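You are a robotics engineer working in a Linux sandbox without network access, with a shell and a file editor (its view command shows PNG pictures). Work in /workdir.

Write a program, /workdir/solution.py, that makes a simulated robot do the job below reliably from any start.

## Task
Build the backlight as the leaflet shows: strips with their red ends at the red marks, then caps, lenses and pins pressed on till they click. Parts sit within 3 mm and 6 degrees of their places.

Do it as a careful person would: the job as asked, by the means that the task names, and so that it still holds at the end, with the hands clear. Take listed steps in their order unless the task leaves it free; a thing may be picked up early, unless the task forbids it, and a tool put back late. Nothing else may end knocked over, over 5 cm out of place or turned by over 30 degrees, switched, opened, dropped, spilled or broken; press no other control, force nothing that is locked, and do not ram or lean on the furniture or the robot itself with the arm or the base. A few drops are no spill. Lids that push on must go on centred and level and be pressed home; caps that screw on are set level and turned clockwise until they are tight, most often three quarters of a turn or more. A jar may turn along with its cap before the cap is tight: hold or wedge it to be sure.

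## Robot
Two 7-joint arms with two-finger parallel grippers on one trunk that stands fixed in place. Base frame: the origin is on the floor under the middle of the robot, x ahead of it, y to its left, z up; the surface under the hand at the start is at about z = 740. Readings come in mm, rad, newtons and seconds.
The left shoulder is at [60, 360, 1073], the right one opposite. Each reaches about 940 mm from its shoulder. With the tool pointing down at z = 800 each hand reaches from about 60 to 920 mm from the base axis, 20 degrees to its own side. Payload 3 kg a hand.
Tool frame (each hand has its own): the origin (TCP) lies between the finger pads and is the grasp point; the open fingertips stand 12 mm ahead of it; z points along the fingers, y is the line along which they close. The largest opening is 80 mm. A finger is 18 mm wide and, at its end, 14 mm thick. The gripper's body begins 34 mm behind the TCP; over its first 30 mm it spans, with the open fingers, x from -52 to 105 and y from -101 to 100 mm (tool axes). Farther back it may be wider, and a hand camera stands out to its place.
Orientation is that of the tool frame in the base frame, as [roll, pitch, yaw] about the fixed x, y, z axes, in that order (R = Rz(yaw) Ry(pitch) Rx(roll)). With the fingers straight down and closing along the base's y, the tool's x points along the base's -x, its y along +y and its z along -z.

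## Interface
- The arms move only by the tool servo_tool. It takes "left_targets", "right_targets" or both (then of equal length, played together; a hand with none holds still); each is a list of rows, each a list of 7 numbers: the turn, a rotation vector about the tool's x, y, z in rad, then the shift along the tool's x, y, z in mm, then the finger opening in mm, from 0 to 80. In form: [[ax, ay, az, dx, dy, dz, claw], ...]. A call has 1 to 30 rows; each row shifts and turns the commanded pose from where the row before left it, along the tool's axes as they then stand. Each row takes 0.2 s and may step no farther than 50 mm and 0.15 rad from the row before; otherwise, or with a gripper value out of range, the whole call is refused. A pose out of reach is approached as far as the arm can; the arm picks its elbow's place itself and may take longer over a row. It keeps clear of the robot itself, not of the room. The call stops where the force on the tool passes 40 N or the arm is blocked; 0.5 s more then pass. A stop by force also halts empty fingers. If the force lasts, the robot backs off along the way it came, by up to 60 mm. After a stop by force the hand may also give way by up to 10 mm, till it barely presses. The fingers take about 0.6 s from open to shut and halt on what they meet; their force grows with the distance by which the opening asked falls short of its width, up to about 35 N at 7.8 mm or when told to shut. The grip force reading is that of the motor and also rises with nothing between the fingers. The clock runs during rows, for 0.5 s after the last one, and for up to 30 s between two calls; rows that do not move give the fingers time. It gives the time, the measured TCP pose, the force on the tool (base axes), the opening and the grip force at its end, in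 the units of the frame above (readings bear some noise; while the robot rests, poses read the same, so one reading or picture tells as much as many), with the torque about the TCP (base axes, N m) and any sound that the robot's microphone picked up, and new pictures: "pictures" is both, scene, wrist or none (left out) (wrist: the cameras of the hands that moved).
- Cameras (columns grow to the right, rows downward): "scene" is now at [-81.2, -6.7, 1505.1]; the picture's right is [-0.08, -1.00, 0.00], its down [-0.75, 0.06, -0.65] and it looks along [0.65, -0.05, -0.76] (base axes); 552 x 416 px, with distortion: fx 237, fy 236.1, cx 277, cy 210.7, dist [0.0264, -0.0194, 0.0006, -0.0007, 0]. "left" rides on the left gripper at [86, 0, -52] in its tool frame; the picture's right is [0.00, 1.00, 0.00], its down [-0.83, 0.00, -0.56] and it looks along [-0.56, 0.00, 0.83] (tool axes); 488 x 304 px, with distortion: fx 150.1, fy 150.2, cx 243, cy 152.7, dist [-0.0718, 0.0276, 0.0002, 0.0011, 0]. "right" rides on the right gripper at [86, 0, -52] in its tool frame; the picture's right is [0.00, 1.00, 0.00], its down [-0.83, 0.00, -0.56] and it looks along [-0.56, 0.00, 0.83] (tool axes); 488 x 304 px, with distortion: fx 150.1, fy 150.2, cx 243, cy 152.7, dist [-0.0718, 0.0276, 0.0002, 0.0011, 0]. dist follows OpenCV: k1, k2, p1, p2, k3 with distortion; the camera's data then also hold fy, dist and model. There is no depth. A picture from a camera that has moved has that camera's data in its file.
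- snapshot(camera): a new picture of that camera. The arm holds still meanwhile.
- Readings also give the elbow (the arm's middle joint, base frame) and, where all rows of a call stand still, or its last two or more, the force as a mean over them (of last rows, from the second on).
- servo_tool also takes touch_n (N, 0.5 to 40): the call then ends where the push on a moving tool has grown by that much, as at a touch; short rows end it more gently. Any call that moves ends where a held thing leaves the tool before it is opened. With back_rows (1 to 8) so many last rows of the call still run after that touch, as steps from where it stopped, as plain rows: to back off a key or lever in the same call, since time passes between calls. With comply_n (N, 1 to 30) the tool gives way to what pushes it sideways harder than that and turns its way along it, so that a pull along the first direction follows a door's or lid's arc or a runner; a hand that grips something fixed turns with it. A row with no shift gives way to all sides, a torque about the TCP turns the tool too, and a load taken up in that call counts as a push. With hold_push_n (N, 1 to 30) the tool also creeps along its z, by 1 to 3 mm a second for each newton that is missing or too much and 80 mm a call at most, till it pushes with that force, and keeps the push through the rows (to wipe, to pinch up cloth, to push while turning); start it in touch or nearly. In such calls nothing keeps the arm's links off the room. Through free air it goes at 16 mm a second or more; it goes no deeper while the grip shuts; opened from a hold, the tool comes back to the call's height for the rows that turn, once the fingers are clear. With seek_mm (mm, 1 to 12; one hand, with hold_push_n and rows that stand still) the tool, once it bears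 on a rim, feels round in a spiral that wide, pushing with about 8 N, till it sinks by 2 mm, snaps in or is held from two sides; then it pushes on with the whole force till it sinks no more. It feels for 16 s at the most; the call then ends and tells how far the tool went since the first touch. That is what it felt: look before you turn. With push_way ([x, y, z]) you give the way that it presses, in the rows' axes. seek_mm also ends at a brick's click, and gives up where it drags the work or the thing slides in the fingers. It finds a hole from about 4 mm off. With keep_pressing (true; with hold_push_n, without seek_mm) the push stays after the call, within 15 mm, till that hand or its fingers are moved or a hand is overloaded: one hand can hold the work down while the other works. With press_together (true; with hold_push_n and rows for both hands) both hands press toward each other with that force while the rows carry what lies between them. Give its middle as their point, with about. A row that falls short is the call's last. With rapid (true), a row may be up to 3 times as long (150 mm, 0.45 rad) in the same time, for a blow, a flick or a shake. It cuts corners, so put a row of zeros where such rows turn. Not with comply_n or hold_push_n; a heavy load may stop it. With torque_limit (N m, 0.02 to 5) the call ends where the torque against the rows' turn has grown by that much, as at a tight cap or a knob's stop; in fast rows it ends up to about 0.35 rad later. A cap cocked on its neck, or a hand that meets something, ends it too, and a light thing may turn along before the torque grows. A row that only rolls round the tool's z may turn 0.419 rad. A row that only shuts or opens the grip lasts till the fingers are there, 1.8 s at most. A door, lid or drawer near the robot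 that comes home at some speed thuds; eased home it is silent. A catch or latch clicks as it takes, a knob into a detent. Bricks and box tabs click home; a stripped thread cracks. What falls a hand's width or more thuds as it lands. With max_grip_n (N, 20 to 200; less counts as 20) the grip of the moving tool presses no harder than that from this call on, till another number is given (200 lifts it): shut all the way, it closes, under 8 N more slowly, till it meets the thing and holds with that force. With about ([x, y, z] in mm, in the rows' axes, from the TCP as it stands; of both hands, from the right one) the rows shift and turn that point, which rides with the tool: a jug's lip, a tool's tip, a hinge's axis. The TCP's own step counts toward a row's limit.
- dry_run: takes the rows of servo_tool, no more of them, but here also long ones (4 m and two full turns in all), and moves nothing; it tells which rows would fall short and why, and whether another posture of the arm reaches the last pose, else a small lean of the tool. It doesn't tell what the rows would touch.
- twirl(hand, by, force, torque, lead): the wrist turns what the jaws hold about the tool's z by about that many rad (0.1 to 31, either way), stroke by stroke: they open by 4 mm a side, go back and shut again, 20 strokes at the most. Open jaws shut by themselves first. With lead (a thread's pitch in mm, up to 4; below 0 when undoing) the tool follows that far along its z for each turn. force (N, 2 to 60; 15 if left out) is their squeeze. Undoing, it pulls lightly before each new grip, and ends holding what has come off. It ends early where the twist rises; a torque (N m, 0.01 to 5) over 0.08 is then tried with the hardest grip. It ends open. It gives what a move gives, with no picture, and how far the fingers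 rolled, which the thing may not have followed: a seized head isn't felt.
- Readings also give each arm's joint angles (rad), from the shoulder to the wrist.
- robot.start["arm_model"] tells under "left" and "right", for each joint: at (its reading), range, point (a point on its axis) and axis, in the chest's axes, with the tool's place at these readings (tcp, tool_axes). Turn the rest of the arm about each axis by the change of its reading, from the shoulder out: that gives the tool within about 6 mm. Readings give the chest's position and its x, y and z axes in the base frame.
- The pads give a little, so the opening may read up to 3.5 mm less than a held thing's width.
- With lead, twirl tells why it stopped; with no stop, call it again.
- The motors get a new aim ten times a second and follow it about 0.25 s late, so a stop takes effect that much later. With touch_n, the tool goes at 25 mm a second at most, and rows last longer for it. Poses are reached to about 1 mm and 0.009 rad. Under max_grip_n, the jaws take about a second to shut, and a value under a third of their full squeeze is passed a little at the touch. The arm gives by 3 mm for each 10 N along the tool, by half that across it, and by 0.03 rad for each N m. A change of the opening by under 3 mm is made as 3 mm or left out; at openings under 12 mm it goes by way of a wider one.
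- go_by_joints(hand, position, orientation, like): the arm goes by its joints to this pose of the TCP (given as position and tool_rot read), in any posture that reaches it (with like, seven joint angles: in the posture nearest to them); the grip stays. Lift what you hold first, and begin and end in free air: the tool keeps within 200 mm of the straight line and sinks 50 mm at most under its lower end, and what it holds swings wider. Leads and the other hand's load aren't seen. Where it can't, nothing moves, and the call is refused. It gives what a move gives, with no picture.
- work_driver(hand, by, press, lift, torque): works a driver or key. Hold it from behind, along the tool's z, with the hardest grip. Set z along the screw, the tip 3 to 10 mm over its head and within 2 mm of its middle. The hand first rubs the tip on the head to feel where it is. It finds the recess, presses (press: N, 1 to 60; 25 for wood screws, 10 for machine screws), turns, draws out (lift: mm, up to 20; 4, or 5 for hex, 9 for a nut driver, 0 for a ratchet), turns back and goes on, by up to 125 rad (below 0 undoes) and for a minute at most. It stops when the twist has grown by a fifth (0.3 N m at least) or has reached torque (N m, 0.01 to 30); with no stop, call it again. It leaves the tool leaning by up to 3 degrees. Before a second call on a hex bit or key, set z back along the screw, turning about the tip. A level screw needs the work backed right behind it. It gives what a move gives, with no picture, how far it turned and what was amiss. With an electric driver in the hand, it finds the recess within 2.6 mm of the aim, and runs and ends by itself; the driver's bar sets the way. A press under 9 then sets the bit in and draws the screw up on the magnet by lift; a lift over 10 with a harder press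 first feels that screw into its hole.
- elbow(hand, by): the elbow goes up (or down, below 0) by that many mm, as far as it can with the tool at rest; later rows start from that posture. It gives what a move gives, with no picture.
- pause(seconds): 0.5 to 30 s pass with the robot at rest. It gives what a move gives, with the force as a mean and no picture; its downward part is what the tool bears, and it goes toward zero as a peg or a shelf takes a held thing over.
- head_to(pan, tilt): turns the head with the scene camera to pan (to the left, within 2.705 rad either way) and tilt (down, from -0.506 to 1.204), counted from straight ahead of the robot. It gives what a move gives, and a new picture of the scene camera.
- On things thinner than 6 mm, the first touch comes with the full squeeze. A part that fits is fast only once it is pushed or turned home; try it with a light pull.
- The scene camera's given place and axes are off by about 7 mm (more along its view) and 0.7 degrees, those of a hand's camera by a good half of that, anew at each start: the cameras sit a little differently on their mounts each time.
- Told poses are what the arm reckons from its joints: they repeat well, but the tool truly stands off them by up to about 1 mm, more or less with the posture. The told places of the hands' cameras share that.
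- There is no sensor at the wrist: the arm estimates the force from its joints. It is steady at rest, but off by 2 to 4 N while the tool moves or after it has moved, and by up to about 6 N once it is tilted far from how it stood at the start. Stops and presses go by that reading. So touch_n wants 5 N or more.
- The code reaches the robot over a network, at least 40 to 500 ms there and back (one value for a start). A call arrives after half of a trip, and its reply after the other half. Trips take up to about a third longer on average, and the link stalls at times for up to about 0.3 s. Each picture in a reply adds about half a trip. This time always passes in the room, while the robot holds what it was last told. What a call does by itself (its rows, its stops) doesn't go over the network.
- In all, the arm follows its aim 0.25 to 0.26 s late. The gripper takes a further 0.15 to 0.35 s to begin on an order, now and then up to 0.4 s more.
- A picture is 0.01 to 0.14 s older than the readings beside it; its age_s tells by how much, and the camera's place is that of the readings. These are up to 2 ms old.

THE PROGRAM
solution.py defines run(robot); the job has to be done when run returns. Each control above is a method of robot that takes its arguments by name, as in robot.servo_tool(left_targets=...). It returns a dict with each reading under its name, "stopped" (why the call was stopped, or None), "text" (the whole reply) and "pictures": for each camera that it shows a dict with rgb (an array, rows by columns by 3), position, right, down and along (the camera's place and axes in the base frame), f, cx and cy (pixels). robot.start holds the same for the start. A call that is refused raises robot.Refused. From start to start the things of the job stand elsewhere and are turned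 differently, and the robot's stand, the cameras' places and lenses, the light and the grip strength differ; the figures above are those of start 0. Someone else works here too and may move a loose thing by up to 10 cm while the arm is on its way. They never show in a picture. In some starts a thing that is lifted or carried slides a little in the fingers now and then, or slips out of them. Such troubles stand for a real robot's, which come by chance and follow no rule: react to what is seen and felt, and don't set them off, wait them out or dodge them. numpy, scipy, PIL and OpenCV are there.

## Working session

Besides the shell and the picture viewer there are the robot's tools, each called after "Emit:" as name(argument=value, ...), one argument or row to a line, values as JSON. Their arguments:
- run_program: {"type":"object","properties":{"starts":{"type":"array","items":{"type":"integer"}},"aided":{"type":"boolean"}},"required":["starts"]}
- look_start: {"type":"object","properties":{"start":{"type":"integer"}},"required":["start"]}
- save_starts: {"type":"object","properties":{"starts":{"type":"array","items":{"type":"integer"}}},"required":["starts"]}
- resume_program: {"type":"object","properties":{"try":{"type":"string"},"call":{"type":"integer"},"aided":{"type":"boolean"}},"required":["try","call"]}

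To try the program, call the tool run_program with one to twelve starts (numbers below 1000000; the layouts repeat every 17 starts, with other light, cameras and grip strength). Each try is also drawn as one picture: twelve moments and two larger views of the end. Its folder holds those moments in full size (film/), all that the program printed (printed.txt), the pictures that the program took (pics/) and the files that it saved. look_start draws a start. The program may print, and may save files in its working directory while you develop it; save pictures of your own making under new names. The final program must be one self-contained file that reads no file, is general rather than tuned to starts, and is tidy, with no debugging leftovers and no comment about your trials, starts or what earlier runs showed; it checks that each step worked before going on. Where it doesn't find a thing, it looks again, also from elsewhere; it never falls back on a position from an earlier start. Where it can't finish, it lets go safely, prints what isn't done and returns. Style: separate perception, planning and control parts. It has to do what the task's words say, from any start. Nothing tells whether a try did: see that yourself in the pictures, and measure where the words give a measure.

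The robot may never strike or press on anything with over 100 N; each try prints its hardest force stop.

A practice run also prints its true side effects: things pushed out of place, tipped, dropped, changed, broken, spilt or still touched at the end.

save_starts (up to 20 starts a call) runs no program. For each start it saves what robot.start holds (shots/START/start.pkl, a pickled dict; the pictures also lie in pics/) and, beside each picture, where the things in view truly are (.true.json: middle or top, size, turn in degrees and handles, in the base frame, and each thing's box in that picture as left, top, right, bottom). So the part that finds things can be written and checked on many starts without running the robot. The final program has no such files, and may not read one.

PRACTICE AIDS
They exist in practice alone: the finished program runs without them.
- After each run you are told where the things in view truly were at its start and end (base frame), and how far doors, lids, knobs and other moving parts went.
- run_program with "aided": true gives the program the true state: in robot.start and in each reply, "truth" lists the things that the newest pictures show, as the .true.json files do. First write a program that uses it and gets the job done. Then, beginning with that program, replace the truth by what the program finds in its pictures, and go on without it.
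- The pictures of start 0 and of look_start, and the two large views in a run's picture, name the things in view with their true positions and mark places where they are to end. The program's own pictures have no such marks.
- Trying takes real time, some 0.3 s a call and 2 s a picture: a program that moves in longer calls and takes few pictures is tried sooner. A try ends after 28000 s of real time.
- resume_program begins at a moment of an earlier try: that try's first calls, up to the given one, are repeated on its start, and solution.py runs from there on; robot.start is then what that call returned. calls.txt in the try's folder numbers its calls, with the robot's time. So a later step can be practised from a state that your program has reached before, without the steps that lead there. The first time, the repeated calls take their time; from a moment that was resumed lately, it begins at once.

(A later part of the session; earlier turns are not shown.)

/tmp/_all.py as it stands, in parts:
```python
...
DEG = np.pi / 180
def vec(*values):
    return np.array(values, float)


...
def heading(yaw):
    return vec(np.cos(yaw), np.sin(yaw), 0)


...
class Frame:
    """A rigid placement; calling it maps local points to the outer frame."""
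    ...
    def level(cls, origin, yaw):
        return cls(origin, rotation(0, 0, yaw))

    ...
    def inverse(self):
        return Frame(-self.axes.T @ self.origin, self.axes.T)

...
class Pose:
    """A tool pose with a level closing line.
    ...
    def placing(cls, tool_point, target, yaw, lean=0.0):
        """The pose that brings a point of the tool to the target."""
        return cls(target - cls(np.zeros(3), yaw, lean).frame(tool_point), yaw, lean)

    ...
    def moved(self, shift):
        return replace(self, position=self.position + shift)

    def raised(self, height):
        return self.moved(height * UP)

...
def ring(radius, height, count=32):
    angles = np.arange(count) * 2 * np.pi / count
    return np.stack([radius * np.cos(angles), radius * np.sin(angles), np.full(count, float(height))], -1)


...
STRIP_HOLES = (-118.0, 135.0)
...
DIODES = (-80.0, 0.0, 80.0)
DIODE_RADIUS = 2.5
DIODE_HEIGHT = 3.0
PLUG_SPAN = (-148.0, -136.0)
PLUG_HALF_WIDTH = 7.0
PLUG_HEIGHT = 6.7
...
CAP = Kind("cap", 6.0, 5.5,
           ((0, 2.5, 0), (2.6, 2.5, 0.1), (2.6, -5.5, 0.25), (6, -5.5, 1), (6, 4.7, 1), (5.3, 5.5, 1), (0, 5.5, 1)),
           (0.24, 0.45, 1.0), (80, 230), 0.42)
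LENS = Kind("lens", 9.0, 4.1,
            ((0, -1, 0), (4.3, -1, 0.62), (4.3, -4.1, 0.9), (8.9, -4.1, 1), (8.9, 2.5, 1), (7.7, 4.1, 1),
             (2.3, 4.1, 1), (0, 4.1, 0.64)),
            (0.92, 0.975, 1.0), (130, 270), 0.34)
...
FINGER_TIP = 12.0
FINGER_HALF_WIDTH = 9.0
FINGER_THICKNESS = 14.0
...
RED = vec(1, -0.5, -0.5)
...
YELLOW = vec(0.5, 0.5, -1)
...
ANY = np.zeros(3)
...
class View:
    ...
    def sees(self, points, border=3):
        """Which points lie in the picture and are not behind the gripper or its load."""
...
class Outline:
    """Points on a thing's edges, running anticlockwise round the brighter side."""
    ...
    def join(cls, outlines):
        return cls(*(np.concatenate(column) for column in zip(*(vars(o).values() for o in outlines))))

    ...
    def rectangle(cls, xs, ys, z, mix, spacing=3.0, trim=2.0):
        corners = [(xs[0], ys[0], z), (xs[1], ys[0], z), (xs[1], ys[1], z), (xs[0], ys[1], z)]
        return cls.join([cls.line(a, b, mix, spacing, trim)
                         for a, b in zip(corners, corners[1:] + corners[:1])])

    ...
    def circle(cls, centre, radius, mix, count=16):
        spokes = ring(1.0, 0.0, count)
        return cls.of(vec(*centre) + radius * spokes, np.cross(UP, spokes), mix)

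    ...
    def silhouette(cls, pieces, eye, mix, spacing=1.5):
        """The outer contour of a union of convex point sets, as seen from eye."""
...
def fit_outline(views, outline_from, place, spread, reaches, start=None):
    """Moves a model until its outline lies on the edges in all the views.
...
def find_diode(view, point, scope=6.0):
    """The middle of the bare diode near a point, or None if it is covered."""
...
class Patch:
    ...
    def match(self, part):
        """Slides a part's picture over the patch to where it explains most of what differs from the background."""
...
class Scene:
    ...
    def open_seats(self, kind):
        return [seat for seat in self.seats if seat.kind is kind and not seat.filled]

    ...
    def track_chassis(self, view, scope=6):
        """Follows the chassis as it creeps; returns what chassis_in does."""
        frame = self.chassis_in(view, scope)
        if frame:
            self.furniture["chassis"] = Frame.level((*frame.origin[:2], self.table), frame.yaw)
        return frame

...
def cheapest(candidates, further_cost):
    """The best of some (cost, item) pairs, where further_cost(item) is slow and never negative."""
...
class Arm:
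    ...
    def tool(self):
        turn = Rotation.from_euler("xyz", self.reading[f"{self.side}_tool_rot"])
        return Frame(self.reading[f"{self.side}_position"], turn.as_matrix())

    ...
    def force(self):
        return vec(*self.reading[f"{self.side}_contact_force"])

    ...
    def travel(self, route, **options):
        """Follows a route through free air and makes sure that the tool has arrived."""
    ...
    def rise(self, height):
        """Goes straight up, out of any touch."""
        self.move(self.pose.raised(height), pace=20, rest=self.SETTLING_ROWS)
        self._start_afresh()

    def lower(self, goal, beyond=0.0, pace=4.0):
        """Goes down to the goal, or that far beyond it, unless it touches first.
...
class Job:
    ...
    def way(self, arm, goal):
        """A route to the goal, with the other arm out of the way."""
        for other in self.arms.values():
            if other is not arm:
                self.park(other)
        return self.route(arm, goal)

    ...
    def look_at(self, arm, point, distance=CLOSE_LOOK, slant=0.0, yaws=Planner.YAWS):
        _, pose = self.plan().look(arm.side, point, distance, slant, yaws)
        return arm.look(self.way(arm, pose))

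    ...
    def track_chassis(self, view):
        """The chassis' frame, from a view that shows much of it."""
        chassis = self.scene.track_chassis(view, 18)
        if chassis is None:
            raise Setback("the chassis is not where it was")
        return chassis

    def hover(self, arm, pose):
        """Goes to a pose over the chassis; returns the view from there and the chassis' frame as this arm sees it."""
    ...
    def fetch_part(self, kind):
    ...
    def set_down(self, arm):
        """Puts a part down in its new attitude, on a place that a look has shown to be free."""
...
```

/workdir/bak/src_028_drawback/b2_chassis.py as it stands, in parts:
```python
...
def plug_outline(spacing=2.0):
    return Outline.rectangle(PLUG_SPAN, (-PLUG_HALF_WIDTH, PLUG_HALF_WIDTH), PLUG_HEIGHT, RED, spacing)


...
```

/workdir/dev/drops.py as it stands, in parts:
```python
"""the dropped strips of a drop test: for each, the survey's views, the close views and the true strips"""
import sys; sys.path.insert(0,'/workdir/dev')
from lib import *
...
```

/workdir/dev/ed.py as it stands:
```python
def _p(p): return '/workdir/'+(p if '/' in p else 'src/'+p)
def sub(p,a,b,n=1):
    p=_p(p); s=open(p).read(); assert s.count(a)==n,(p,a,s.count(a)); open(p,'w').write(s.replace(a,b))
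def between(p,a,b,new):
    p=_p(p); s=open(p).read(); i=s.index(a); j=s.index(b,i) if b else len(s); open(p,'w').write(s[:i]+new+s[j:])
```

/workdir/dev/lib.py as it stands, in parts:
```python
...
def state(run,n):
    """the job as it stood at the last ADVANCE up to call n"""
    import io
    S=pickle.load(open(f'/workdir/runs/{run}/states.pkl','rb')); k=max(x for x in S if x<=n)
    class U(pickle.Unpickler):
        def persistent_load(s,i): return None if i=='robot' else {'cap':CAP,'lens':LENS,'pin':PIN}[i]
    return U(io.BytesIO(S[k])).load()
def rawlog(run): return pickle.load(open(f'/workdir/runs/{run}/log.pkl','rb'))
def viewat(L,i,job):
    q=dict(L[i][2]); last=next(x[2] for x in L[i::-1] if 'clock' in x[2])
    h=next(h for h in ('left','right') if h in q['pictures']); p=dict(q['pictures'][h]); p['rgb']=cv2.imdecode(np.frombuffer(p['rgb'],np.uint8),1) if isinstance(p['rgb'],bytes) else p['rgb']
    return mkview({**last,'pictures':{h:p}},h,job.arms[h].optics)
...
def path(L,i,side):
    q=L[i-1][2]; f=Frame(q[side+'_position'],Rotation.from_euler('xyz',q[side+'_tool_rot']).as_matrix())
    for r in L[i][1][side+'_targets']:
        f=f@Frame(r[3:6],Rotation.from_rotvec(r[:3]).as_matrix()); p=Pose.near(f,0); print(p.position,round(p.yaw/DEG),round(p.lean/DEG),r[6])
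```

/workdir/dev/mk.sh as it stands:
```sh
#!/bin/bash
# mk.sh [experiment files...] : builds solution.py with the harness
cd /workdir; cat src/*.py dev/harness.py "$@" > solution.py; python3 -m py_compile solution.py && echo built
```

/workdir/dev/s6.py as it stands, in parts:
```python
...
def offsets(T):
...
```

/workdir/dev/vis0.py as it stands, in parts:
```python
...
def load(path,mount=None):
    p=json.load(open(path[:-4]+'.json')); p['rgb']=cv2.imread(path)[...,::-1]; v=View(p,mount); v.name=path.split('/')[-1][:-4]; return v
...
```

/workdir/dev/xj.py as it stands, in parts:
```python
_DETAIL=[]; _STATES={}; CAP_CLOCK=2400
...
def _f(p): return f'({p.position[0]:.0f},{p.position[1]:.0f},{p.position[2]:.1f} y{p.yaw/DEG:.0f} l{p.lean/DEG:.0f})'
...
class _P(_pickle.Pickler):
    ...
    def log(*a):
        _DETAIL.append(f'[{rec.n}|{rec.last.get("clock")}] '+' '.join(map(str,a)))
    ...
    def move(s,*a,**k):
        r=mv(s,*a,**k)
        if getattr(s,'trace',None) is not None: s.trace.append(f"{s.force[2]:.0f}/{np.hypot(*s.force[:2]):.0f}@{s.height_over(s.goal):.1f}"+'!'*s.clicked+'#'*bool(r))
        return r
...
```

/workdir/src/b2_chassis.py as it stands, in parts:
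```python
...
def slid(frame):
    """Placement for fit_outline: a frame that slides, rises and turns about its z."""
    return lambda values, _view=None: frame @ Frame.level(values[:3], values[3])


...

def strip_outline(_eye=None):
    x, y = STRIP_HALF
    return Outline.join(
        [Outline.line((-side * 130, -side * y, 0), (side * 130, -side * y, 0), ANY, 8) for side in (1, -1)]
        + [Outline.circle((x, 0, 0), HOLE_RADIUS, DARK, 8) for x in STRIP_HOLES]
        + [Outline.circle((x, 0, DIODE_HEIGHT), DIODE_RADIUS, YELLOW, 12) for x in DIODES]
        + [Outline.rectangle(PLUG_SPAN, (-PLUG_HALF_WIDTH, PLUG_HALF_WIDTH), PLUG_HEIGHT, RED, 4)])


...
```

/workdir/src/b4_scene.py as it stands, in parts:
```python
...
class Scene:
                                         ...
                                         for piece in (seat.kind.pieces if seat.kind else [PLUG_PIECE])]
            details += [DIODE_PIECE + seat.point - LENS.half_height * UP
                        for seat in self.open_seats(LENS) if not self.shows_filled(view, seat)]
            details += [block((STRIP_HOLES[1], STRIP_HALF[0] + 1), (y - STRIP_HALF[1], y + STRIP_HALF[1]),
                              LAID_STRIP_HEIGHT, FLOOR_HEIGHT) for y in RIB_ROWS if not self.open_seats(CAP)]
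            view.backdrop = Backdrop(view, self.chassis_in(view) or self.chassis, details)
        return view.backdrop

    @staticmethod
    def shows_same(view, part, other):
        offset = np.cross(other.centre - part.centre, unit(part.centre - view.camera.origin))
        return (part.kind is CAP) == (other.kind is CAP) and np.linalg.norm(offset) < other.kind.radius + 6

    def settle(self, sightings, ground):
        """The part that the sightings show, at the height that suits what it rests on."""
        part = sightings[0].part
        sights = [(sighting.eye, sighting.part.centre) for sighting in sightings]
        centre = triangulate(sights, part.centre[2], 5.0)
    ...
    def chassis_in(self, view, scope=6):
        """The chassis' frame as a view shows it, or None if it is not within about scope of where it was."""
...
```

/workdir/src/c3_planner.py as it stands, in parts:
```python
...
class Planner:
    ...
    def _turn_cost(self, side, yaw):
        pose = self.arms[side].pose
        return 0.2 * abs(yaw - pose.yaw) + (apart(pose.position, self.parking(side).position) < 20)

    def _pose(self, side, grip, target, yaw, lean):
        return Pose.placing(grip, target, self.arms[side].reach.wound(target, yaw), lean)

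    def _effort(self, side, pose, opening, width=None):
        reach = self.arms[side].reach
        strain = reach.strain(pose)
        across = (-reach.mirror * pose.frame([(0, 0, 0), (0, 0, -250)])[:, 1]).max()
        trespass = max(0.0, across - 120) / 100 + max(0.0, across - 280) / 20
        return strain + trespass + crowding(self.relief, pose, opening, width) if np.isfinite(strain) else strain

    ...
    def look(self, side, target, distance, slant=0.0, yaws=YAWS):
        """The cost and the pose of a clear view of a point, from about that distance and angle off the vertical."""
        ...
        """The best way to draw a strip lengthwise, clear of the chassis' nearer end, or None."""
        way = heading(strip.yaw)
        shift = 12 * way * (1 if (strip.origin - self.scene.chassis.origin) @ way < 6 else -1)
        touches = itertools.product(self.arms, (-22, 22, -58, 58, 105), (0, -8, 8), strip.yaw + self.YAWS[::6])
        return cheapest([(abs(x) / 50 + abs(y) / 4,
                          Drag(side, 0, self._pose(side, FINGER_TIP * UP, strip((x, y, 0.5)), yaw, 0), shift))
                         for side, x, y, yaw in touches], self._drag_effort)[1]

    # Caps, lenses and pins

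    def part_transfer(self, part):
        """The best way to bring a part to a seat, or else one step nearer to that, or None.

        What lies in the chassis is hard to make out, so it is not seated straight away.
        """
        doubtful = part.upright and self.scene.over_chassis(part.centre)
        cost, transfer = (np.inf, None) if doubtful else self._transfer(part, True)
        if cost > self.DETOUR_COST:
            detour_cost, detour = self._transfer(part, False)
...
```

```bash
cd /workdir; cat src/c1_reach.py src/c2_relief.py; sed -n 1,284p src/b1_view.py | grep -n "def \|^class \|^[A-Z_]* =" 
```

```text
# =============================================================================
# Planning
# =============================================================================

class Reach:
    """An arm's kinematics with the elbow up, as far as planning needs them."""

    UPPER_ARM, FOREARM, FOREARM_KINK = 326.6, 392.8, 12.1 * DEG
    WRIST_TO_TCP, WRIST_OFFSET = 207.0, 88.0
    SPAN = (270.0, 711.0)
    ROLL = (-3.45, 1.88)

    def __init__(self, start, side):
        self.mirror = 1 if side == "left" else -1
        self.shoulder = vec(*start["chest position"]) + start["arm_model"][side]["point"][0]

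    def outward(self, point):
        return bearing(point - self.shoulder)

    def swivel(self, tool, elbow):
        """How far the elbow has swung away from its highest place."""
        arm = unit(tool.origin - self.WRIST_TO_TCP * tool.axis - self.shoulder)
        aside = unit(np.cross(UP, arm))
        return abs(np.arctan2((elbow - self.shoulder) @ aside, (elbow - self.shoulder) @ np.cross(arm, aside)))

    def wound(self, point, yaw):
        """The winding of a yaw that the wrist can have at that point."""
        middle = self.outward(point) + self.mirror * sum(self.ROLL) / 2
        return middle + wrap(yaw - middle)

    def within(self, pose, farthest, nearest=0.0):
        """The pose moved toward the shoulder or away from it until it lies between those radii."""
        radius = apart(pose.position, self.shoulder)
        return pose.moved((np.clip(radius, nearest, farthest) - radius) * heading(self.outward(pose.position)))

    def strain(self, pose, slack=0.0):
        """0 for an easy pose, rising toward the arm's limits, and infinite beyond them.

        The limits keep a margin, which a slack of 1 uses up.
        """
        tool = pose.frame
        flange = tool.origin - self.WRIST_TO_TCP * tool.axis - self.shoulder
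        forearm = unit(flange)
        for _ in range(4):
            offset = unit(forearm - (forearm @ tool.axis) * tool.axis)
            wrist = flange - self.WRIST_OFFSET * offset
            span = np.linalg.norm(wrist)
            sag = np.arccos(np.clip((self.FOREARM ** 2 + span ** 2 - self.UPPER_ARM ** 2)
                                    / (2 * self.FOREARM * span), -1, 1))
            pitch = np.arcsin(wrist[2] / span) - sag - self.FOREARM_KINK
            forearm = np.cos(pitch) * heading(bearing(wrist)) + np.sin(pitch) * UP
        bend = np.arccos(forearm @ tool.axis)
        twist = abs(wrap(np.arctan2(offset @ np.cross(UP, heading(bearing(wrist))), offset @ heading(bearing(wrist)))))
        winding = pose.yaw - bearing(wrist)
        roll = self.mirror * (winding + wrap(bearing(-offset @ tool.axes) - winding))
        if not (self.SPAN[0] - 10 * slack < span < self.SPAN[1] + 7 * slack
                and self.ROLL[0] - 0.15 * slack < roll < self.ROLL[1] + 0.15 * slack
                and bend > (12 - 4 * slack) * DEG and twist < (82 + 6 * slack) * DEG):
            return np.inf
        return (max(0, span - 670) / 40) ** 2 + max(0, 30 * DEG - bend) / (10 * DEG) + max(0, twist - 1.0) / 0.3


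def skin(low, high, spacing):
    """Points on the surface of a box."""
    axes = [np.linspace(a, b, int(np.ceil((b - a) / spacing)) + 1) for a, b in zip(low, high)]
    points = np.stack(np.meshgrid(*axes), -1).reshape(-1, 3)
    return points[((points == low) | (points == high)).any(1)]


@functools.lru_cache
def finger_points(opening):
    return np.vstack([skin(low, high, 2.0 if high[2] > 0 else 4.0) for low, high in finger_boxes(opening)])


BODY_POINTS = np.vstack(
    [skin(*PALM_BOX, 7.0), skin((-52, -22, -70), (-32, 22, -44.5), 6.0)]
    + [np.linspace((x, -23, z), (x, 23, z), 8) for a, b in zip(CAMERA_PROFILE, CAMERA_PROFILE[1:])
       for x, z in np.linspace(a, b, 6)]
    + [ring(62, z, 24) for z in range(-100, -300, -20)])

STRIP_POINTS = np.vstack([skin((-STRIP_HALF[0], -STRIP_HALF[1], -STRIP_THICKNESS), (*STRIP_HALF, 0), 2.0),
                          skin(PLUG_PIECE.min(0), PLUG_PIECE.max(0), 1.0)])


def tip_height(grip, lean):
    """How far the lowest corner of the fingertips lies above a point of the tool."""
    return (grip[2] - FINGER_TIP) * np.cos(lean) + grip[0] * np.sin(lean) - FINGER_HALF_WIDTH * abs(np.sin(lean))


def pad_margin(points):
    """How far inside the pads' rim points of the tool lie."""
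    return np.minimum(FINGER_HALF_WIDTH - abs(points[:, 0]), FINGER_TIP - points[:, 2])


def crowding(relief, pose, opening, width=None):
    """0 where the gripper has plenty of room, more where it has less, infinite where it would touch.

    With width, the fingers must also be free to shut that far.
    """
    tool = pose.frame
    body = tool(BODY_POINTS)
    below = relief.under(body, 7)
    if (body[:, 2] - below >= np.where(below > relief.table + 1, 5, 2)).all() and (
            width is None or relief.clears(tool(finger_points(width + 2)), 0, 0.4)):
        fingers = tool(finger_points(opening))
        for penalty, room in ((0.0, 5), (1.0, 3), (2.5, 2), (5.0, 1)):
            if relief.clears(fingers, room, 0.4):
                return penalty
    return np.inf


def cheapest(candidates, further_cost):
    """The best of some (cost, item) pairs, where further_cost(item) is slow and never negative."""
    best = (np.inf, None)
    for cost, item in sorted(candidates, key=lambda pair: pair[0]):
        if cost >= best[0]:
            break
        best = min(best, (cost + further_cost(item), item), key=lambda pair: pair[0])
    return best
8:BRIGHT = vec(1, 1, 1) / 3
9:DARK = -BRIGHT
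10:PALE = vec(1, 0, 0)
11:RED = vec(1, -0.5, -0.5)
12:BLUE = vec(-0.5, -0.5, 1)
13:YELLOW = vec(0.5, 0.5, -1)
14:NOT_GREEN = vec(2, -1.8, 0)
16:ANY = np.zeros(3)
18:TABLE_COLOUR = vec(70, 105, 97)
21:def colour_test(reds, blues, greens=(0, 999)):
23:    def test(rgb):
41:class Optics:
48:    def doubt(self):
53:class View:
56:    def __init__(self, picture, optics, tool, opening, load=()):
70:    def camera(self):
74:    def of_load(self):
80:    def project(self, points):
91:    def sees(self, points, border=3):
108:    def shows(self, part):
111:    def overlooks(self, part, ground):
117:    def rays(self):
124:    def at_height(self, rays, height):
128:    def blobs(self, test, rays, allowed=True):
135:    def colours_at(self, pixels):
141:    def colours(self, points):
147:    def find_edges(self, points, outline, axes, reach):
173:class Outline:
180:    def of(cls, points, tangents, mix):
184:    def join(cls, outlines):
188:    def line(cls, start, end, mix, spacing=3.0, trim=0.0):
195:    def rectangle(cls, xs, ys, z, mix, spacing=3.0, trim=2.0):
201:    def circle(cls, centre, radius, mix, count=16):
206:    def silhouette(cls, pieces, eye, mix, spacing=1.5):
212:        def flat(points):
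232:    def where(self, keep):
237:class Fit:
243:def fit_outline(views, outline_from, place, spread, reaches, start=None):
```

```bash
cd /workdir; sed -n 38,284p src/b1_view.py
```

```text
@dataclass
class Optics:
    """What has been learnt about one camera: its mount error and colour cast."""
    mount: Frame = field(default_factory=Frame)
    gain: np.ndarray = field(default_factory=lambda: np.ones(3))
    calibrated: bool = False

    @property
    def doubt(self):
        """How far off the gripper may seem to be."""
        return 1.0 if self.calibrated else 5.0


class View:
    """One picture of a hand camera, with the tool's pose and the points of its load at that moment."""

    def __init__(self, picture, optics, tool, opening, load=()):
        self.rgb = np.asarray(picture["rgb"], np.float32)
        self.optics, self.tool = optics, tool
        self.gripper_boxes = [*finger_boxes(opening), PALM_BOX]
        self.load_boxes = [(load.min(0), load.max(0))] if len(load) else []
        left, _, right = np.linalg.svd(
            np.array([picture["right"], picture["down"], picture["along"]], float).T)
        self.told = Frame(picture["position"], left @ right)
        self.focal = vec(picture["f"], picture.get("fy", picture["f"]))
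        self.centre = vec(picture["cx"], picture["cy"])
        self.distortion = np.asarray(picture.get("dist", np.zeros(5)), float)
        self.backdrop = None

    @property
    def camera(self):
        return self.told @ self.optics.mount

    @property
    def of_load(self):
        """The same view for looking at the load instead of past it."""
        view = copy.copy(self)
        view.load_boxes = []
        return view

    def project(self, points):
        local = self.camera.inverse()(points)
        depth = np.maximum(local[..., 2], 1.0)
        x, y = local[..., 0] / depth, local[..., 1] / depth
        k1, k2, p1, p2, k3 = self.distortion
        r2 = x * x + y * y
        bulge = 1 + r2 * (k1 + r2 * (k2 + r2 * k3))
        bent = np.stack([x * bulge + 2 * p1 * x * y + p2 * (r2 + 2 * x * x),
                         y * bulge + p1 * (r2 + 2 * y * y) + 2 * p2 * x * y], -1)
        return np.clip(bent * self.focal + self.centre, -1e4, 1e4)

    def sees(self, points, border=3):
        """Which points lie in the picture and are not behind the gripper or its load."""
        pixels = self.project(points)
        size = vec(*self.rgb.shape[1::-1])
        seen = ((pixels > border) & (pixels < size - 1 - border)).all(-1)
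        to_tool = self.tool.inverse()
        eye = to_tool(self.camera.origin)
        step = 1 / (to_tool(np.asarray(points, float)[seen]) - eye + 1e-9)
        free = np.ones(len(step), bool)
        for low, high in self.gripper_boxes + self.load_boxes:
            a = (low - self.optics.doubt - eye) * step
            b = (high + self.optics.doubt - eye) * step
            enter, leave = np.minimum(a, b).max(-1), np.maximum(a, b).min(-1)
            free &= (enter > leave) | (enter > 1) | (leave < 0)
        seen[seen] = free
        return seen

    def shows(self, part):
        return self.sees(part.centre + ring(12, 0, 6)).all() and unit(self.camera.origin - part.centre)[2] > 0.5

    def overlooks(self, part, ground):
        """Whether the line of sight to a part is steep enough and passes over all that stands before it."""
        ray = unit(self.camera.origin - part.centre)
        return ray[2] > 0.3 and ground.clears(part.centre + np.arange(8, 60, 2)[:, None] * ray, 0, 1.5)

    @property
    def rays(self):
        """The direction of every pixel."""
        height, width, _ = self.rgb.shape
        flat = (grid(range(width), range(height))[..., :2] - self.centre) / self.focal
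        flat = cv2.undistortPoints(flat.reshape(-1, 1, 2), np.eye(3), self.distortion).reshape(height, width, 2)
        return unit(np.dstack([flat, np.ones((height, width))]) @ self.camera.axes.T)

    def at_height(self, rays, height):
        eye = self.camera.origin
        return eye + rays * (height - eye[2]) / np.minimum(rays[..., 2:], -0.01)

    def blobs(self, test, rays, allowed=True):
        """The mean ray and the number of pixels of each region that passes a colour test."""
        mask = test(self.rgb * self.optics.gain) & allowed & (rays[..., 2] < -0.45)
        count, labels = cv2.connectedComponents(mask.astype(np.uint8))
        sums = np.stack([np.bincount(labels[mask], rays[mask][:, k], count) for k in range(3)], -1)
        return list(zip(unit(sums), np.bincount(labels[mask], minlength=count)))[1:]

    def colours_at(self, pixels):
        pixels = pixels.astype(np.float32)
        return self.optics.gain.astype(np.float32) * cv2.remap(
            self.rgb, pixels[..., 0], pixels[..., 1], cv2.INTER_LINEAR,
            borderMode=cv2.BORDER_REPLICATE)

    def colours(self, points):
        """The colours of those points that can be seen."""
        points = np.asarray(points, float).reshape(-1, 3)
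        points = points[self.sees(points)]
        return self.colours_at(self.project(points)[None])[0] if len(points) else np.zeros((0, 3))

    def find_edges(self, points, outline, axes, reach):
        """Searches across an outline for the steepest fall in its colour mix.

        Returns which points are visible, at which an edge was found, the
        outward normals in the picture and the edge's offsets along them.
        """
        pixels = self.project(points)
        along = unit(self.project(points + 0.1 * outline.tangents @ axes.T) - pixels)
        normals = np.stack([-along[:, 1], along[:, 0]], -1)
        steps = np.arange(-reach - 2, reach + 2.01, 0.25)
        colours = self.colours_at(pixels[:, None] + steps[:, None] * normals[:, None])
        falls = -4 * gaussian_filter1d(colours, 2.2, axis=1, order=1)
        fall = np.where(outline.mixes.any(1)[:, None], np.einsum("nsc,nc->ns", falls, outline.mixes),
                        np.hypot(falls @ BRIGHT * 0.7, falls @ YELLOW * 1.5))
        inner = fall[:, 8:-8]
        peaks = (inner >= fall[:, 7:-9]) & (inner >= fall[:, 9:-7])
        favour = 1 - 0.4 * (steps[8:-8] / reach) ** 2
        best = np.where(peaks, inner * favour, -1).argmax(1)
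        index = np.arange(len(points))
        before, peak, after = (fall[index, best + k] for k in (7, 8, 9))
        offsets = steps[best + 8] + 0.125 * (before - after) / np.minimum(before - 2 * peak + after, -1e-6)
        visible = self.sees(points)
        return visible, visible & peaks[index, best] & (peak > 4.0), normals, offsets


@dataclass
class Outline:
    """Points on a thing's edges, running anticlockwise round the brighter side."""
    points: np.ndarray
    tangents: np.ndarray
    mixes: np.ndarray

    @classmethod
    def of(cls, points, tangents, mix):
        return cls(points, unit(tangents), np.tile(mix, (len(points), 1)))

    @classmethod
    def join(cls, outlines):
        return cls(*(np.concatenate(column) for column in zip(*(vars(o).values() for o in outlines))))

    @classmethod
    def line(cls, start, end, mix, spacing=3.0, trim=0.0):
        start, end = vec(*start), vec(*end)
        length = np.linalg.norm(end - start)
        shares = np.linspace(trim, length - trim, max(2, round((length - 2 * trim) / spacing) + 1)) / length
        return cls.of(start + shares[:, None] * (end - start), np.tile(end - start, (len(shares), 1)), mix)

    @classmethod
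    def rectangle(cls, xs, ys, z, mix, spacing=3.0, trim=2.0):
        corners = [(xs[0], ys[0], z), (xs[1], ys[0], z), (xs[1], ys[1], z), (xs[0], ys[1], z)]
        return cls.join([cls.line(a, b, mix, spacing, trim)
                         for a, b in zip(corners, corners[1:] + corners[:1])])

    @classmethod
    def circle(cls, centre, radius, mix, count=16):
        spokes = ring(1.0, 0.0, count)
        return cls.of(vec(*centre) + radius * spokes, np.cross(UP, spokes), mix)

    @classmethod
    def silhouette(cls, pieces, eye, mix, spacing=1.5):
        """The outer contour of a union of convex point sets, as seen from eye."""
        ahead = unit(np.concatenate(pieces).mean(0) - eye)
        right = unit(np.cross(ahead, vec(0.36, 0.48, 0.8) if abs(ahead[2]) < 0.4 else vec(1, 0, 0)))
        basis = np.stack([right, np.cross(right, ahead)], -1)

        def flat(points):
            return (100 * (points - eye) @ basis / ((points - eye) @ ahead)[:, None]).astype(np.float32)

        hulls = [piece[cv2.convexHull(flat(piece), returnPoints=False)[:, 0]] for piece in pieces]
        outlines = []
        for hull in hulls:
            loop = np.vstack([hull, hull[:1]])
            run = np.concatenate([[0], np.linalg.norm(np.diff(flat(loop), axis=0), axis=1).cumsum()])
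            at = np.arange(0.01, run[-1], spacing)
            side = np.searchsorted(run, at) - 1
            sides = loop[side + 1] - loop[side]
            points = loop[side] + sides * ((at - run[side]) / (run[side + 1] - run[side]))[:, None]
            keep = np.ones(len(points), bool)
            for other in hulls:
                if other is not hull:
                    polygon = flat(other)
                    keep &= [cv2.pointPolygonTest(polygon, p.tolist(), True) < -0.7 for p in flat(points)]
            outlines.append(cls.of(points[keep], sides[keep], mix))
        return cls.join(outlines)

    def where(self, keep):
        return Outline(*(column[keep] for column in vars(self).values()))


@dataclass
class Fit:
    values: np.ndarray
    support: float
    count: int


def fit_outline(views, outline_from, place, spread, reaches, start=None):
    """Moves a model until its outline lies on the edges in all the views.

    outline_from(eye) gives the outline for an eye in the model's frame, and
    place(values, view) the model's frame.  spread is how far each value is
    expected to lie from zero, reaches the search widths in pixels.  The
    result's support is the share of the visible outline that lies on an edge.
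    """
    spread = np.asarray(spread, float)
    values = np.zeros(len(spread)) if start is None else np.array(start, float)
    hits = shown = 0
    for reach in reaches:
        slopes, misses, mixes, shown = [], [], [], 0
        for view in views:
            frame = place(values, view)
            outline = outline_from(frame.inverse()(view.camera.origin))
            if not len(outline.points):
                continue
            visible, found, normals, offsets = view.find_edges(frame(outline.points), outline, frame.axes, reach)
            points = outline.points[found]
            base = view.project(frame(points))
            moved = [view.project(place(values + 0.01 * step, view)(points)) for step in np.diag(spread)]
            slopes.append(100 * np.einsum("knc,nc->nk", np.array(moved) - base, normals[found]))
            misses.append(offsets[found])
            mixes.append(outline.mixes[found])
            shown += visible.sum()
        if sum(map(len, misses)) < 6:
            return Fit(values, 0.0, 0)
        misses = np.concatenate(misses)
        # Blur makes bright things look a little larger; allow for it in each colour mix.
        groups = np.unique(np.concatenate(mixes), axis=0, return_inverse=True)[1].ravel()
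        slopes = np.hstack([np.concatenate(slopes), 0.25 * np.eye(groups.max() + 1)[groups]])
        pull = np.zeros(slopes.shape[1])
        pull[:len(spread)] = values / spread
        step = np.zeros(slopes.shape[1])
        for scale in np.geomspace(reach, max(0.35, reach / 6), 5):
            weights = 1 / (1 + ((misses - slopes @ step) / scale) ** 2) / 0.5 ** 2
            weighted = slopes.T * weights
            step = np.linalg.solve(weighted @ slopes + np.eye(len(step)), weighted @ misses - pull)
        values = values + step[:len(spread)] * spread
        hits = int((abs(misses - slopes @ step) < 0.7).sum())
    return Fit(values, hits / max(shown, 1), hits)
```

```bash
cd /workdir; cp -r src bak/src_038; python3 - <<'EOF'
import sys; sys.path.insert(0,'/workdir/dev')
from ed import *
sub('b4_scene.py','''    @staticmethod
    def locate(''','''    def creep(self, view, seat):
        """How far a strip that has its lenses on lies along its rib from its seat, or None if the view can't tell."""
        def features(eye):
            drums = [LENS.drum + (x, 0, LENS.half_height) for x in DIODES]
            return Outline.join([Outline.silhouette([drum], eye, ANY, spacing=2) for drum in drums] + [plug_outline()])

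        chassis = self.chassis_in(view)
        if chassis is None:
            return None
        fits = [fit_outline([view], features, slid(chassis @ Frame(seat.point)), (2, 0.5, 0.01, 0.002), (2, 2, 2),
                            (start, 0, 0, 0)) for start in (0, -2.5, 2.5)]
        best = max(fits, key=lambda fit: fit.count)
        return best.values[0] if best.count > 20 else None

    @staticmethod
    def locate(''')
sub('b2_chassis.py','''def strip_outline(_eye=None):''','''def plug_outline():
    return Outline.rectangle(PLUG_SPAN, (-PLUG_HALF_WIDTH, PLUG_HALF_WIDTH), PLUG_HEIGHT, RED, 4)


def strip_outline(_eye=None):''')
sub('b2_chassis.py','''        + [Outline.circle((x, 0, DIODE_HEIGHT), DIODE_RADIUS, YELLOW, 12) for x in DIODES]
        + [Outline.rectangle(PLUG_SPAN, (-PLUG_HALF_WIDTH, PLUG_HALF_WIDTH), PLUG_HEIGHT, RED, 4)])''','''        + [Outline.circle((x, 0, DIODE_HEIGHT), DIODE_RADIUS, YELLOW, 12) for x in DIODES] + [plug_outline()])''')
EOF
cd dev; cat > s7.py <<'EOF'
"""creep as seen in the views after the lenses, against the truth"""
from lib import *
from s6 import offsets
import re,os,sys
from multiprocessing import Pool
def one(d):
    run=os.path.basename(d)
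    if not os.path.exists(d+'/log.pkl') or not os.path.exists(d+'/detail.txt'): return
    D=open(d+'/detail.txt').read()
    if 'ADVANCE pin' not in D or int(re.match(r'\[(\d+)',D)[1])>30: return
    L=rawlog(run); first=int(re.search(r'\[(\d+)\|[\d.]+\] ADVANCE pin',D)[1])
    last=max(int(x) for x in re.findall(r'\[(\d+)\|[\d.]+\] SEATED',D) if int(x)<=first)
    job=state(run,first); sc=job.scene; out=[]; errs=[]
    H={}
    for n,k,q in L[last:first+12]:
        for r,o in offsets(q.get('truth') or []).items(): H.setdefault(r,[]).append(o[0])
    for i in range(last+1,first+1):
        if not L[i][2]['pictures']: continue
        v=viewat(L,i,job); res=[]
        for seat in sc.seats[:3]:
            c=sc.creep(v,seat); t=np.mean(H.get(round(seat.point[1]/60),[np.nan]))
            res.append('  -  ' if c is None else f'{c:+.1f}({t:+.1f})')
            if c is not None: errs.append(c-t)
        out.append(' '.join(res))
    return run,out,errs
E=[]
with Pool(4) as p:
    for r in p.map(one,sorted(glob.glob('/workdir/runs/0[23]*_start*'))):
        if r: print(r[0],' | '.join(r[1])); E+=r[2]
E=np.array(E); E=E[np.isfinite(E)]; print(len(E),E.mean(),E.std(),np.sort(abs(E))[-8:])
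EOF
python3 s7.py
```

```text
020_start52 +0.4(+0.7) -0.2(-0.3) -0.6(-0.7) | -0.0(+0.7) +0.1(-0.3) -1.2(-0.7) | +0.6(+0.7) +0.1(-0.3)   -  
020_start53 +0.0(+0.2) +0.8(+0.3) +0.5(+0.4) | -0.1(+0.2) -0.1(+0.3) +0.3(+0.4)
020_start55 +0.1(+0.6) +0.0(+0.1) +0.1(-0.6) | +0.4(+0.6) -0.2(+0.1) -0.4(-0.6)
020_start57 +0.3(-0.2) +0.1(+0.1) +0.0(+0.5) | -0.3(-0.2) +0.0(+0.1) +0.7(+0.5)
020_start58 +0.4(+nan) +0.3(-0.1) -0.1(-0.5) | +0.5(+nan) -0.2(-0.1) -0.3(-0.5)
020_start59 +0.3(+0.3) +0.2(+0.8) +0.1(+0.4) | -0.0(+0.3) -0.3(+0.8) +0.1(+0.4)
020_start61 +0.3(+0.6) -0.0(+nan) -0.1(+0.2) | +0.0(+0.6) +0.3(+nan) -0.1(+0.2)
020_start63 +0.3(+0.3) +0.2(+0.2) +0.0(+0.6) | +0.8(+0.3) +0.3(+0.2) +0.6(+0.6)
020_start64 -0.2(-0.2) +0.1(+0.0) -0.5(-0.7)
020_start65 +0.4(+0.8) -0.3(-0.1) -0.4(-0.4) |   -   -0.4(-0.1) -0.4(-0.4)
020_start66 +0.1(+0.8) +0.1(+0.0) -0.0(+0.2) | -0.0(+0.8) +0.8(+0.0) -0.0(+0.2)
020_start68 -0.8(-0.4) +2.8(+2.8) -0.5(-0.5) | -1.1(-0.4) +2.5(+2.8)   -   | -1.1(-0.4) +2.3(+2.8)   -  
021_start70 +0.2(+0.2) -0.3(-0.7) +0.3(-0.1)
021_start78 -2.8(-2.6) -0.1(-0.0) +0.1(+0.2) | -2.4(-2.6) -0.0(-0.0) -0.2(+0.2)
022_start71 -0.7(-0.7) +0.2(+0.1) +0.3(-0.0) | -1.0(-0.7) +0.3(+0.1) -0.4(-0.0)
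022_start72 -0.0(+0.2) +0.4(+0.7) +0.8(+0.6)
022_start74 +0.0(+0.3) +0.1(+0.7) +0.3(+0.3) | -0.6(+0.3) +0.3(+0.7) +0.5(+0.3)
022_start75 +0.1(-0.0) +0.1(-0.3) -0.3(-0.6) | -0.1(-0.0) +0.2(-0.3) +0.1(-0.6)
022_start76 -0.2(+0.3) -0.3(+0.3) +0.3(+0.5) | +0.0(+0.3) +0.0(+0.3) -0.4(+0.5)
022_start77 -0.3(-0.9) -0.1(-0.0) -0.4(+0.1) | -0.3(-0.9) -0.3(-0.0) -0.1(+0.1) | -0.1(-0.9) +0.3(-0.0) -0.0(+0.1) | -0.2(-0.9) +0.2(-0.0) -0.2(+0.1) | -0.4(-0.9) +0.1(-0.0) +0.0(+0.1) | -0.7(-0.9) +0.1(-0.0) -0.0(+0.1)
022_start80 +0.1(+0.1) +0.0(+0.4) +0.0(+0.5) |   -   -0.0(+0.4) +0.2(+0.5)
022_start81 +0.4(+0.3) +0.3(+0.0) +0.1(-0.1) | +0.5(+0.3) -0.2(+0.0) -0.1(-0.1)
022_start82 +0.2(-0.3) +0.1(-0.4) -0.3(-0.1) | +0.1(-0.3) +0.3(-0.4) -0.8(-0.1)
022_start83 -0.4(+0.4) -0.1(+0.6) -0.3(-0.3) | -0.2(+0.4) +0.2(+0.6) -0.0(-0.3)
022_start84 +0.4(-0.0) -0.4(-0.0) +0.2(-0.1) | -0.2(-0.0) -0.5(-0.0) -0.3(-0.1)
022_start86 -0.6(+0.1) +0.2(+0.3) -0.0(+0.2) | -0.6(+0.1) +0.7(+0.3)   -  
026_start110 +2.5(+2.7) -0.3(+0.2) -0.6(+nan) | +2.1(+2.7) +0.4(+0.2) -0.3(+nan)
026_start131 -2.5(-2.6) +0.5(+0.6) +0.3(+0.8) | -2.6(-2.6) +0.5(+0.6) +0.2(+0.8)
026_start134 +0.1(+0.9) +0.3(+1.0) -0.0(+0.0)
026_start139 +0.1(+0.1) -0.3(+0.1) +0.2(+0.3) | -0.2(+0.1) -0.9(+0.1)   -  
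026_start52 -0.3(-0.1) -0.6(-0.5) -0.2(-0.3) | -0.1(-0.1) +0.1(-0.5) -0.5(-0.3)
026_start63 +0.2(+0.5) -0.2(+0.2) +0.3(+0.2) | +0.6(+0.5) +0.1(+0.2) +0.4(+0.2)
026_start65 -0.3(+0.2) +0.2(-0.2) -0.3(-0.6) |   -   +0.4(-0.2) -0.3(-0.6)
026_start71 -0.2(-0.3) -0.4(-0.7) +0.5(+0.8) | -0.2(-0.3) -1.0(-0.7) -0.0(+0.8)
026_start77 +0.3(+0.2) -0.6(-0.1) +0.3(+0.6) | +0.2(+0.2) -0.7(-0.1) +0.5(+0.6) | +0.6(+0.2) -0.5(-0.1) +0.2(+0.6) | +0.1(+0.2) -0.8(-0.1) +0.1(+0.6) | +0.1(+0.2)   -     -  
026_start80 +0.0(+0.4) +0.1(-0.2) -0.1(+0.2) |   -   -0.1(-0.2) -0.2(+0.2)
026_start84 -0.6(-0.1) +0.1(-0.2) -0.3(+0.1) | -0.8(-0.1) -0.4(-0.2) -0.2(+0.1)
026_start86 -0.8(-0.5) -0.2(-0.3) +0.3(+0.3) | -0.0(-0.5) +0.3(-0.3)   -   | -0.4(-0.5) +0.4(-0.3) +0.6(+0.3)
030_start155 -0.1(-0.2) -0.4(-1.0) -0.0(-0.9) | +0.2(-0.2) -0.5(-1.0) +0.1(-0.9)
038_start320 +0.4(+0.2) -0.6(-0.5) +0.6(+0.2) |   -   -0.3(-0.5) +0.5(+0.2)
038_start321 -0.4(-0.9) +0.1(-0.2) +0.0(-0.3) | -0.4(-0.9) +0.1(-0.2) +0.6(-0.3) | -0.3(-0.9) +0.0(-0.2) -0.1(-0.3) | -0.6(-0.9) +0.2(-0.2) -0.2(-0.3)
038_start322 -0.5(-0.2) +0.7(+0.6) -0.2(-0.5) | -0.4(-0.2) +0.9(+0.6)   -  
038_start323 -0.0(+0.5) -0.6(-0.7) +0.2(+0.6) | +0.8(+0.5) -0.7(-0.7)   -  
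038_start324 -0.2(+0.2) -0.1(+0.3) +0.2(+0.5) | +0.1(+0.2) -0.1(+0.3) -0.0(+0.5) | -0.3(+0.2) -0.7(+0.3) -0.4(+0.5)
038_start325 -0.6(-0.2) -0.2(-0.2) -0.0(-0.1)
038_start326 -2.6(-1.9) +0.1(-0.1) -0.3(+nan) | -2.2(-1.9) -0.0(-0.1) -0.9(+nan)
038_start327 +0.6(+0.8) -0.6(-0.5) +0.4(-0.1)
038_start329 +0.0(+0.4) -0.6(-0.7) +0.1(+0.5) | +0.3(+0.4) -0.8(-0.7) +0.3(+0.5)
038_start330 -0.2(-0.3) +0.2(+0.2) -0.3(-0.2) | -0.1(-0.3) +0.9(+0.2) +0.7(-0.2)
038_start331 +0.1(+0.3) -0.2(-0.1) -0.6(-0.7) | +0.1(+0.3) -0.3(-0.1) -0.2(-0.7)
298 -0.06402417071915001 0.3932599869635941 [0.89 0.89 0.91 0.91 0.99 1.   1.   1.1 ]
```

```bash
cd /workdir; python3 - <<'EOF'
import sys; sys.path.insert(0,'/workdir/dev')
from ed import *
sub('c3_planner.py','''    # Caps, lenses and pins

    def part_transfer''','''    def truing(self, seat, creep):
        """The side, pose and two openings that shift a strip back by creep, or None.

        The fingers work on the strip's last lens and the cap beyond it: from
        outside to draw them together, from between to part them.
        """
        lens, cap = DIODES[-1] + creep, STRIP_HOLES[-1]
        sign = -np.sign(creep)
        ends = (lens - sign * LENS.radius, cap + sign * CAP.radius)
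        span = ends[1] - ends[0] + creep
        openings = (80, span - 1) if sign > 0 else (4, span - 2 * FINGER_THICKNESS + 1)
        chassis, candidates = self.scene.chassis, []
        for side, turn, lean in itertools.product(self.arms, (90, -90), self.MILD_LEANS):
            corner = vec(np.sign(lean) * FINGER_HALF_WIDTH, 0, FINGER_TIP)
            across = chassis(seat.point + vec(sum(ends) / 2, 0, 1.5)) - np.sign(lean) * 5 * heading(chassis.yaw + turn * DEG)
            pose = self._pose(side, corner, across, chassis.yaw + turn * DEG, lean * DEG)
            candidates.append((abs(lean) / 4 + self._turn_cost(side, pose.yaw), (side, pose, openings)))
        return cheapest(candidates, lambda choice: self._effort(*choice[:2], openings[0]))[1]

    # Caps, lenses and pins

    def part_transfer''')
EOF
cat > dev/xl.py <<'EOF'
def _rel(rec,row):
    T=rec.truth or []; c=[t for t in T if t['name']=='backlight chassis']
    if not c: return None
    ch=Frame.level(c[0]['centre'],c[0]['yaw']*DEG).inverse()
    S=[ch(t['centre']) for t in T if t['name']=='diode strip' and abs(ch(t['centre'])[1]-row)<10]
    return (c[0]['centre'][:2],S and round(float(S[0][0]),1))
def _diode(job,arm,row):
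    sc=job.scene; v=job.look_at(arm,sc.chassis((0,row,16)),150); ch=job.track_chassis(v)
    d=[find_diode(v,ch((x,row,16))) for x in (-80,0) if v.sees(ch((x,row,16))+ring(6,0,8)).all()]
    d=[ch.inverse()(p) for p in d if p is not None]
    return np.mean([p[0]-80*round(p[0]/80) for p in d])
def _nudge(rec,job,seat,creep,only=None):
    plan=job.plan()
    if only: plan.arms={only:job.arms[only]}
    c=plan.truing(seat,creep)
    if c is None: print('no truing'); return
    side,pose,(a,b)=c; arm=job.arms[side]
    arm.travel(job.way(arm,pose.raised(22)),claw=a)
    ch=job.scene.chassis; v=arm.look([pose.raised(22)]); now=job.scene.track_chassis(v)
    pose=pose.moved(now(ch.inverse()(pose.position))-pose.position)
    h=arm.lower(pose); print('nudge',side,_f(pose),a,b,'over',round(h,1),'op',arm.opening,_rel(rec,seat.point[1]))
    if h<2:
        arm.move(claw=b,rest=3); print('  shut',arm.opening,arm.reading[side+'_grasp_force'],arm.force,arm.reading.get('heard'),_rel(rec,seat.point[1]))
        arm.move(claw=a,rest=2); print('  back',arm.opening,_rel(rec,seat.point[1]))
    arm.rise(30)
    print('  now',round(_diode(job,arm,seat.point[1]),2))
def scenario(rec,job):
    sc=job.scene; strip=sc.seats[0]; row=-60
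    c=_diode(job,job.arms['left'],row); print('creep',round(c,2),_rel(rec,row))
    if abs(c)>1.6: _nudge(rec,job,strip,c)
    print('spread test'); _nudge(rec,job,strip,1e-3)
    arm=job.arms['left']
    for _ in range(8):
        if arm.load and arm.load.transfer.seating: break
        if arm.load: job.set_down(arm)
        job.fetch_part(LENS)
    seat=[s for s in sc.open_seats(LENS) if s.point[1]==row and s.point[0]==0][0]
    grip=arm.load.hold.origin
    rng=np.random.default_rng(1)
    for n in range(110):
        _,(_,put)=job.plan().seat('left',LENS,grip,arm.load.transfer.put_lean,[seat])
        if n: put=Pose.placing(grip,sc.chassis(seat.point),yaw,put.lean)
        yaw=put.yaw
        view,ch=job.hover(arm,put.raised(22)); place=sc.locate(view,ch,seat)
        off=ch.inverse()(place)-seat.point
        if n: _DETAIL.append(f'TRIAL {n-1} {last} moved {(before.inverse()(ch.origin)[:2]).round(1)} strip {off[:2].round(1)}')
        if abs(off[0])>1.6:
            print('stuck after',last,off.round(1)); _nudge(rec,job,strip,off[0],'right')
            view,ch=job.hover(arm,put.raised(22)); place=sc.locate(view,ch,seat)
        d=vec(rng.uniform(-1.8,1.8),rng.uniform(-1,1),0); pace=4 if n%3 else 1.5
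        goal=Pose.placing(grip,place+ch.axes@d,put.yaw,put.lean); before=ch; arm.clicked=False
        if pace<4: arm.move(goal.raised(6),rest=2)
        h=arm.lower(goal,beyond=1,pace=pace)
        last=f'pace {pace} aim {d[:2].round(1)} got {(ch.axes.T@(arm.tool(grip)-place))[:2].round(1)} h {h:.1f} F {arm.force[2]:.0f} {"stop" if arm.reading["stopped"] else ""}'
        if arm.clicked: print('clicked',last); break
        arm.rise(6)
    arm.load=None
EOF
dev/mk.sh dev/xj.py dev/xl.py; echo "038_start326 340" > dev/resume.txt; sed -n 338,343p runs/038_start326/calls.txt
```

```text
built
338 750.4 s servo_tool
339 751.6 s servo_tool
340 753.2 s servo_tool
341 757.0 s servo_tool
342 760.9 s servo_tool
343 763.2 s servo_tool
```

Emit:
resume_program(
  try="038_start326",
  call=340,
  aided=true,
)

```text
start 326: the program ran to its end; ended at 885 s after 58 calls; force stops 0; side effects: none; picture: runs/039_start326/film.png
truly, at the start (base frame, mm): backlight chassis middle [607.0, 89.0, 750.0], turned -87.0 degrees; diode strip middle [673.0, -122.0, 762.0], turned 0.0 degrees; diode strip middle [673.0, -172.0, 762.0], turned 0.0 degrees; diode strip middle [673.0, -222.0, 762.0], turned 0.0 degrees; retaining cap middle [612.0, -320.0, 757.0], turned 69.0 degrees; retaining cap middle [570.0, -339.0, 757.0], turned 123.0 degrees; retaining cap middle [702.0, -288.0, 745.0], turned 49.0 degrees; retaining cap middle [523.0, -375.0, 745.0], turned 45.0 degrees; diode lens middle [800.0, 455.0, 744.0], turned 155.0 degrees; diode lens middle [747.0, 370.0, 756.0], turned -90.0 degrees; diode lens middle [781.0, 237.0, 744.0], turned 87.0 degrees; diode lens middle [691.0, 461.0, 744.0], turned 90.0 degrees; diode lens middle [701.0,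 370.0, 756.0], turned -90.0 degrees; diode lens middle [701.0, 328.0, 756.0], turned -90.0 degrees; diode lens middle [522.0, 376.0, 744.0], turned 33.0 degrees; diode lens middle [642.0, 376.0, 756.0], turned 31.0 degrees
truly, at the end (base frame, mm): backlight chassis middle [608.0, 87.0, 750.0], turned -87.0 degrees; diode strip middle [548.0, 86.0, 755.0], turned -87.0 degrees; diode strip middle [608.0, 86.0, 755.0], turned -87.0 degrees; diode strip middle [668.0, 90.0, 755.0], turned -87.0 degrees; retaining cap middle [602.0, 204.0, 759.0], turned 141.0 degrees; retaining cap middle [542.0, 202.0, 759.0], turned 61.0 degrees; retaining cap middle [614.0, -48.0, 759.0], turned 50.0 degrees; retaining cap middle [674.0, -45.0, 759.0], turned 123.0 degrees; retaining cap middle [554.0, -51.0, 759.0], turned 12.0 degrees; retaining cap middle [662.0, 207.0, 759.0], turned -101.0 degrees; diode lens middle [604.0, 166.0, 757.0], turned 125.0 degrees; diode lens middle [612.0, 7.0, 757.0], turned 135.0 degrees; diode lens middle [552.0, 6.0, 757.0], turned -32.0 degrees; diode lens middle [680.0, 558.0, 744.0], turned -106.0 degrees; diode lens middle [608.0, 86.0, 757.0], turned -75.0 degrees; diode lens middle [668.0, 90.0, 757.0], turned -90.0 degrees
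[341|755] creep -2.15 ([608.0, 87.0], -2.1)
[344|762] nudge left (553,-21,767.1 y-177 l0) 80 69.0 over -0.4 op 79.9 ([608.0, 87.0], -2.1)
[345|764]   shut 71.5 9.5 [ 0.9  0.1 -0.9] None ([608.0, 87.0], -2.1)
[346|765]   back 79.5 ([608.0, 87.0], -2.1)
[349|771]   now -2.38
[349|771] spread test
[352|777] nudge left (553,-25,767.0 y-177 l0) 4 12.999999999999993 over 0.2 op 4.3 ([608.0, 87.0], -2.1)
[353|779]   shut 13.2 0.1 [-1.4  1.5 -1.7] None ([608.0, 87.0], -2.1)
[354|780]   back 4.2 ([608.0, 87.0], -2.1)
[356|784]   now -2.46
[398|885] Not done: lens at (-80, -60), lens at (0, -60), pin at (-40, 30), pin at (40, -30)
[398|885] Traceback ^^^^^^^^^
  File "solution.py", line 2946, in scenario
    print('stuck after',last,off.round(1)); _nudge(rec,
[398|885] wall 433 calls 398
```

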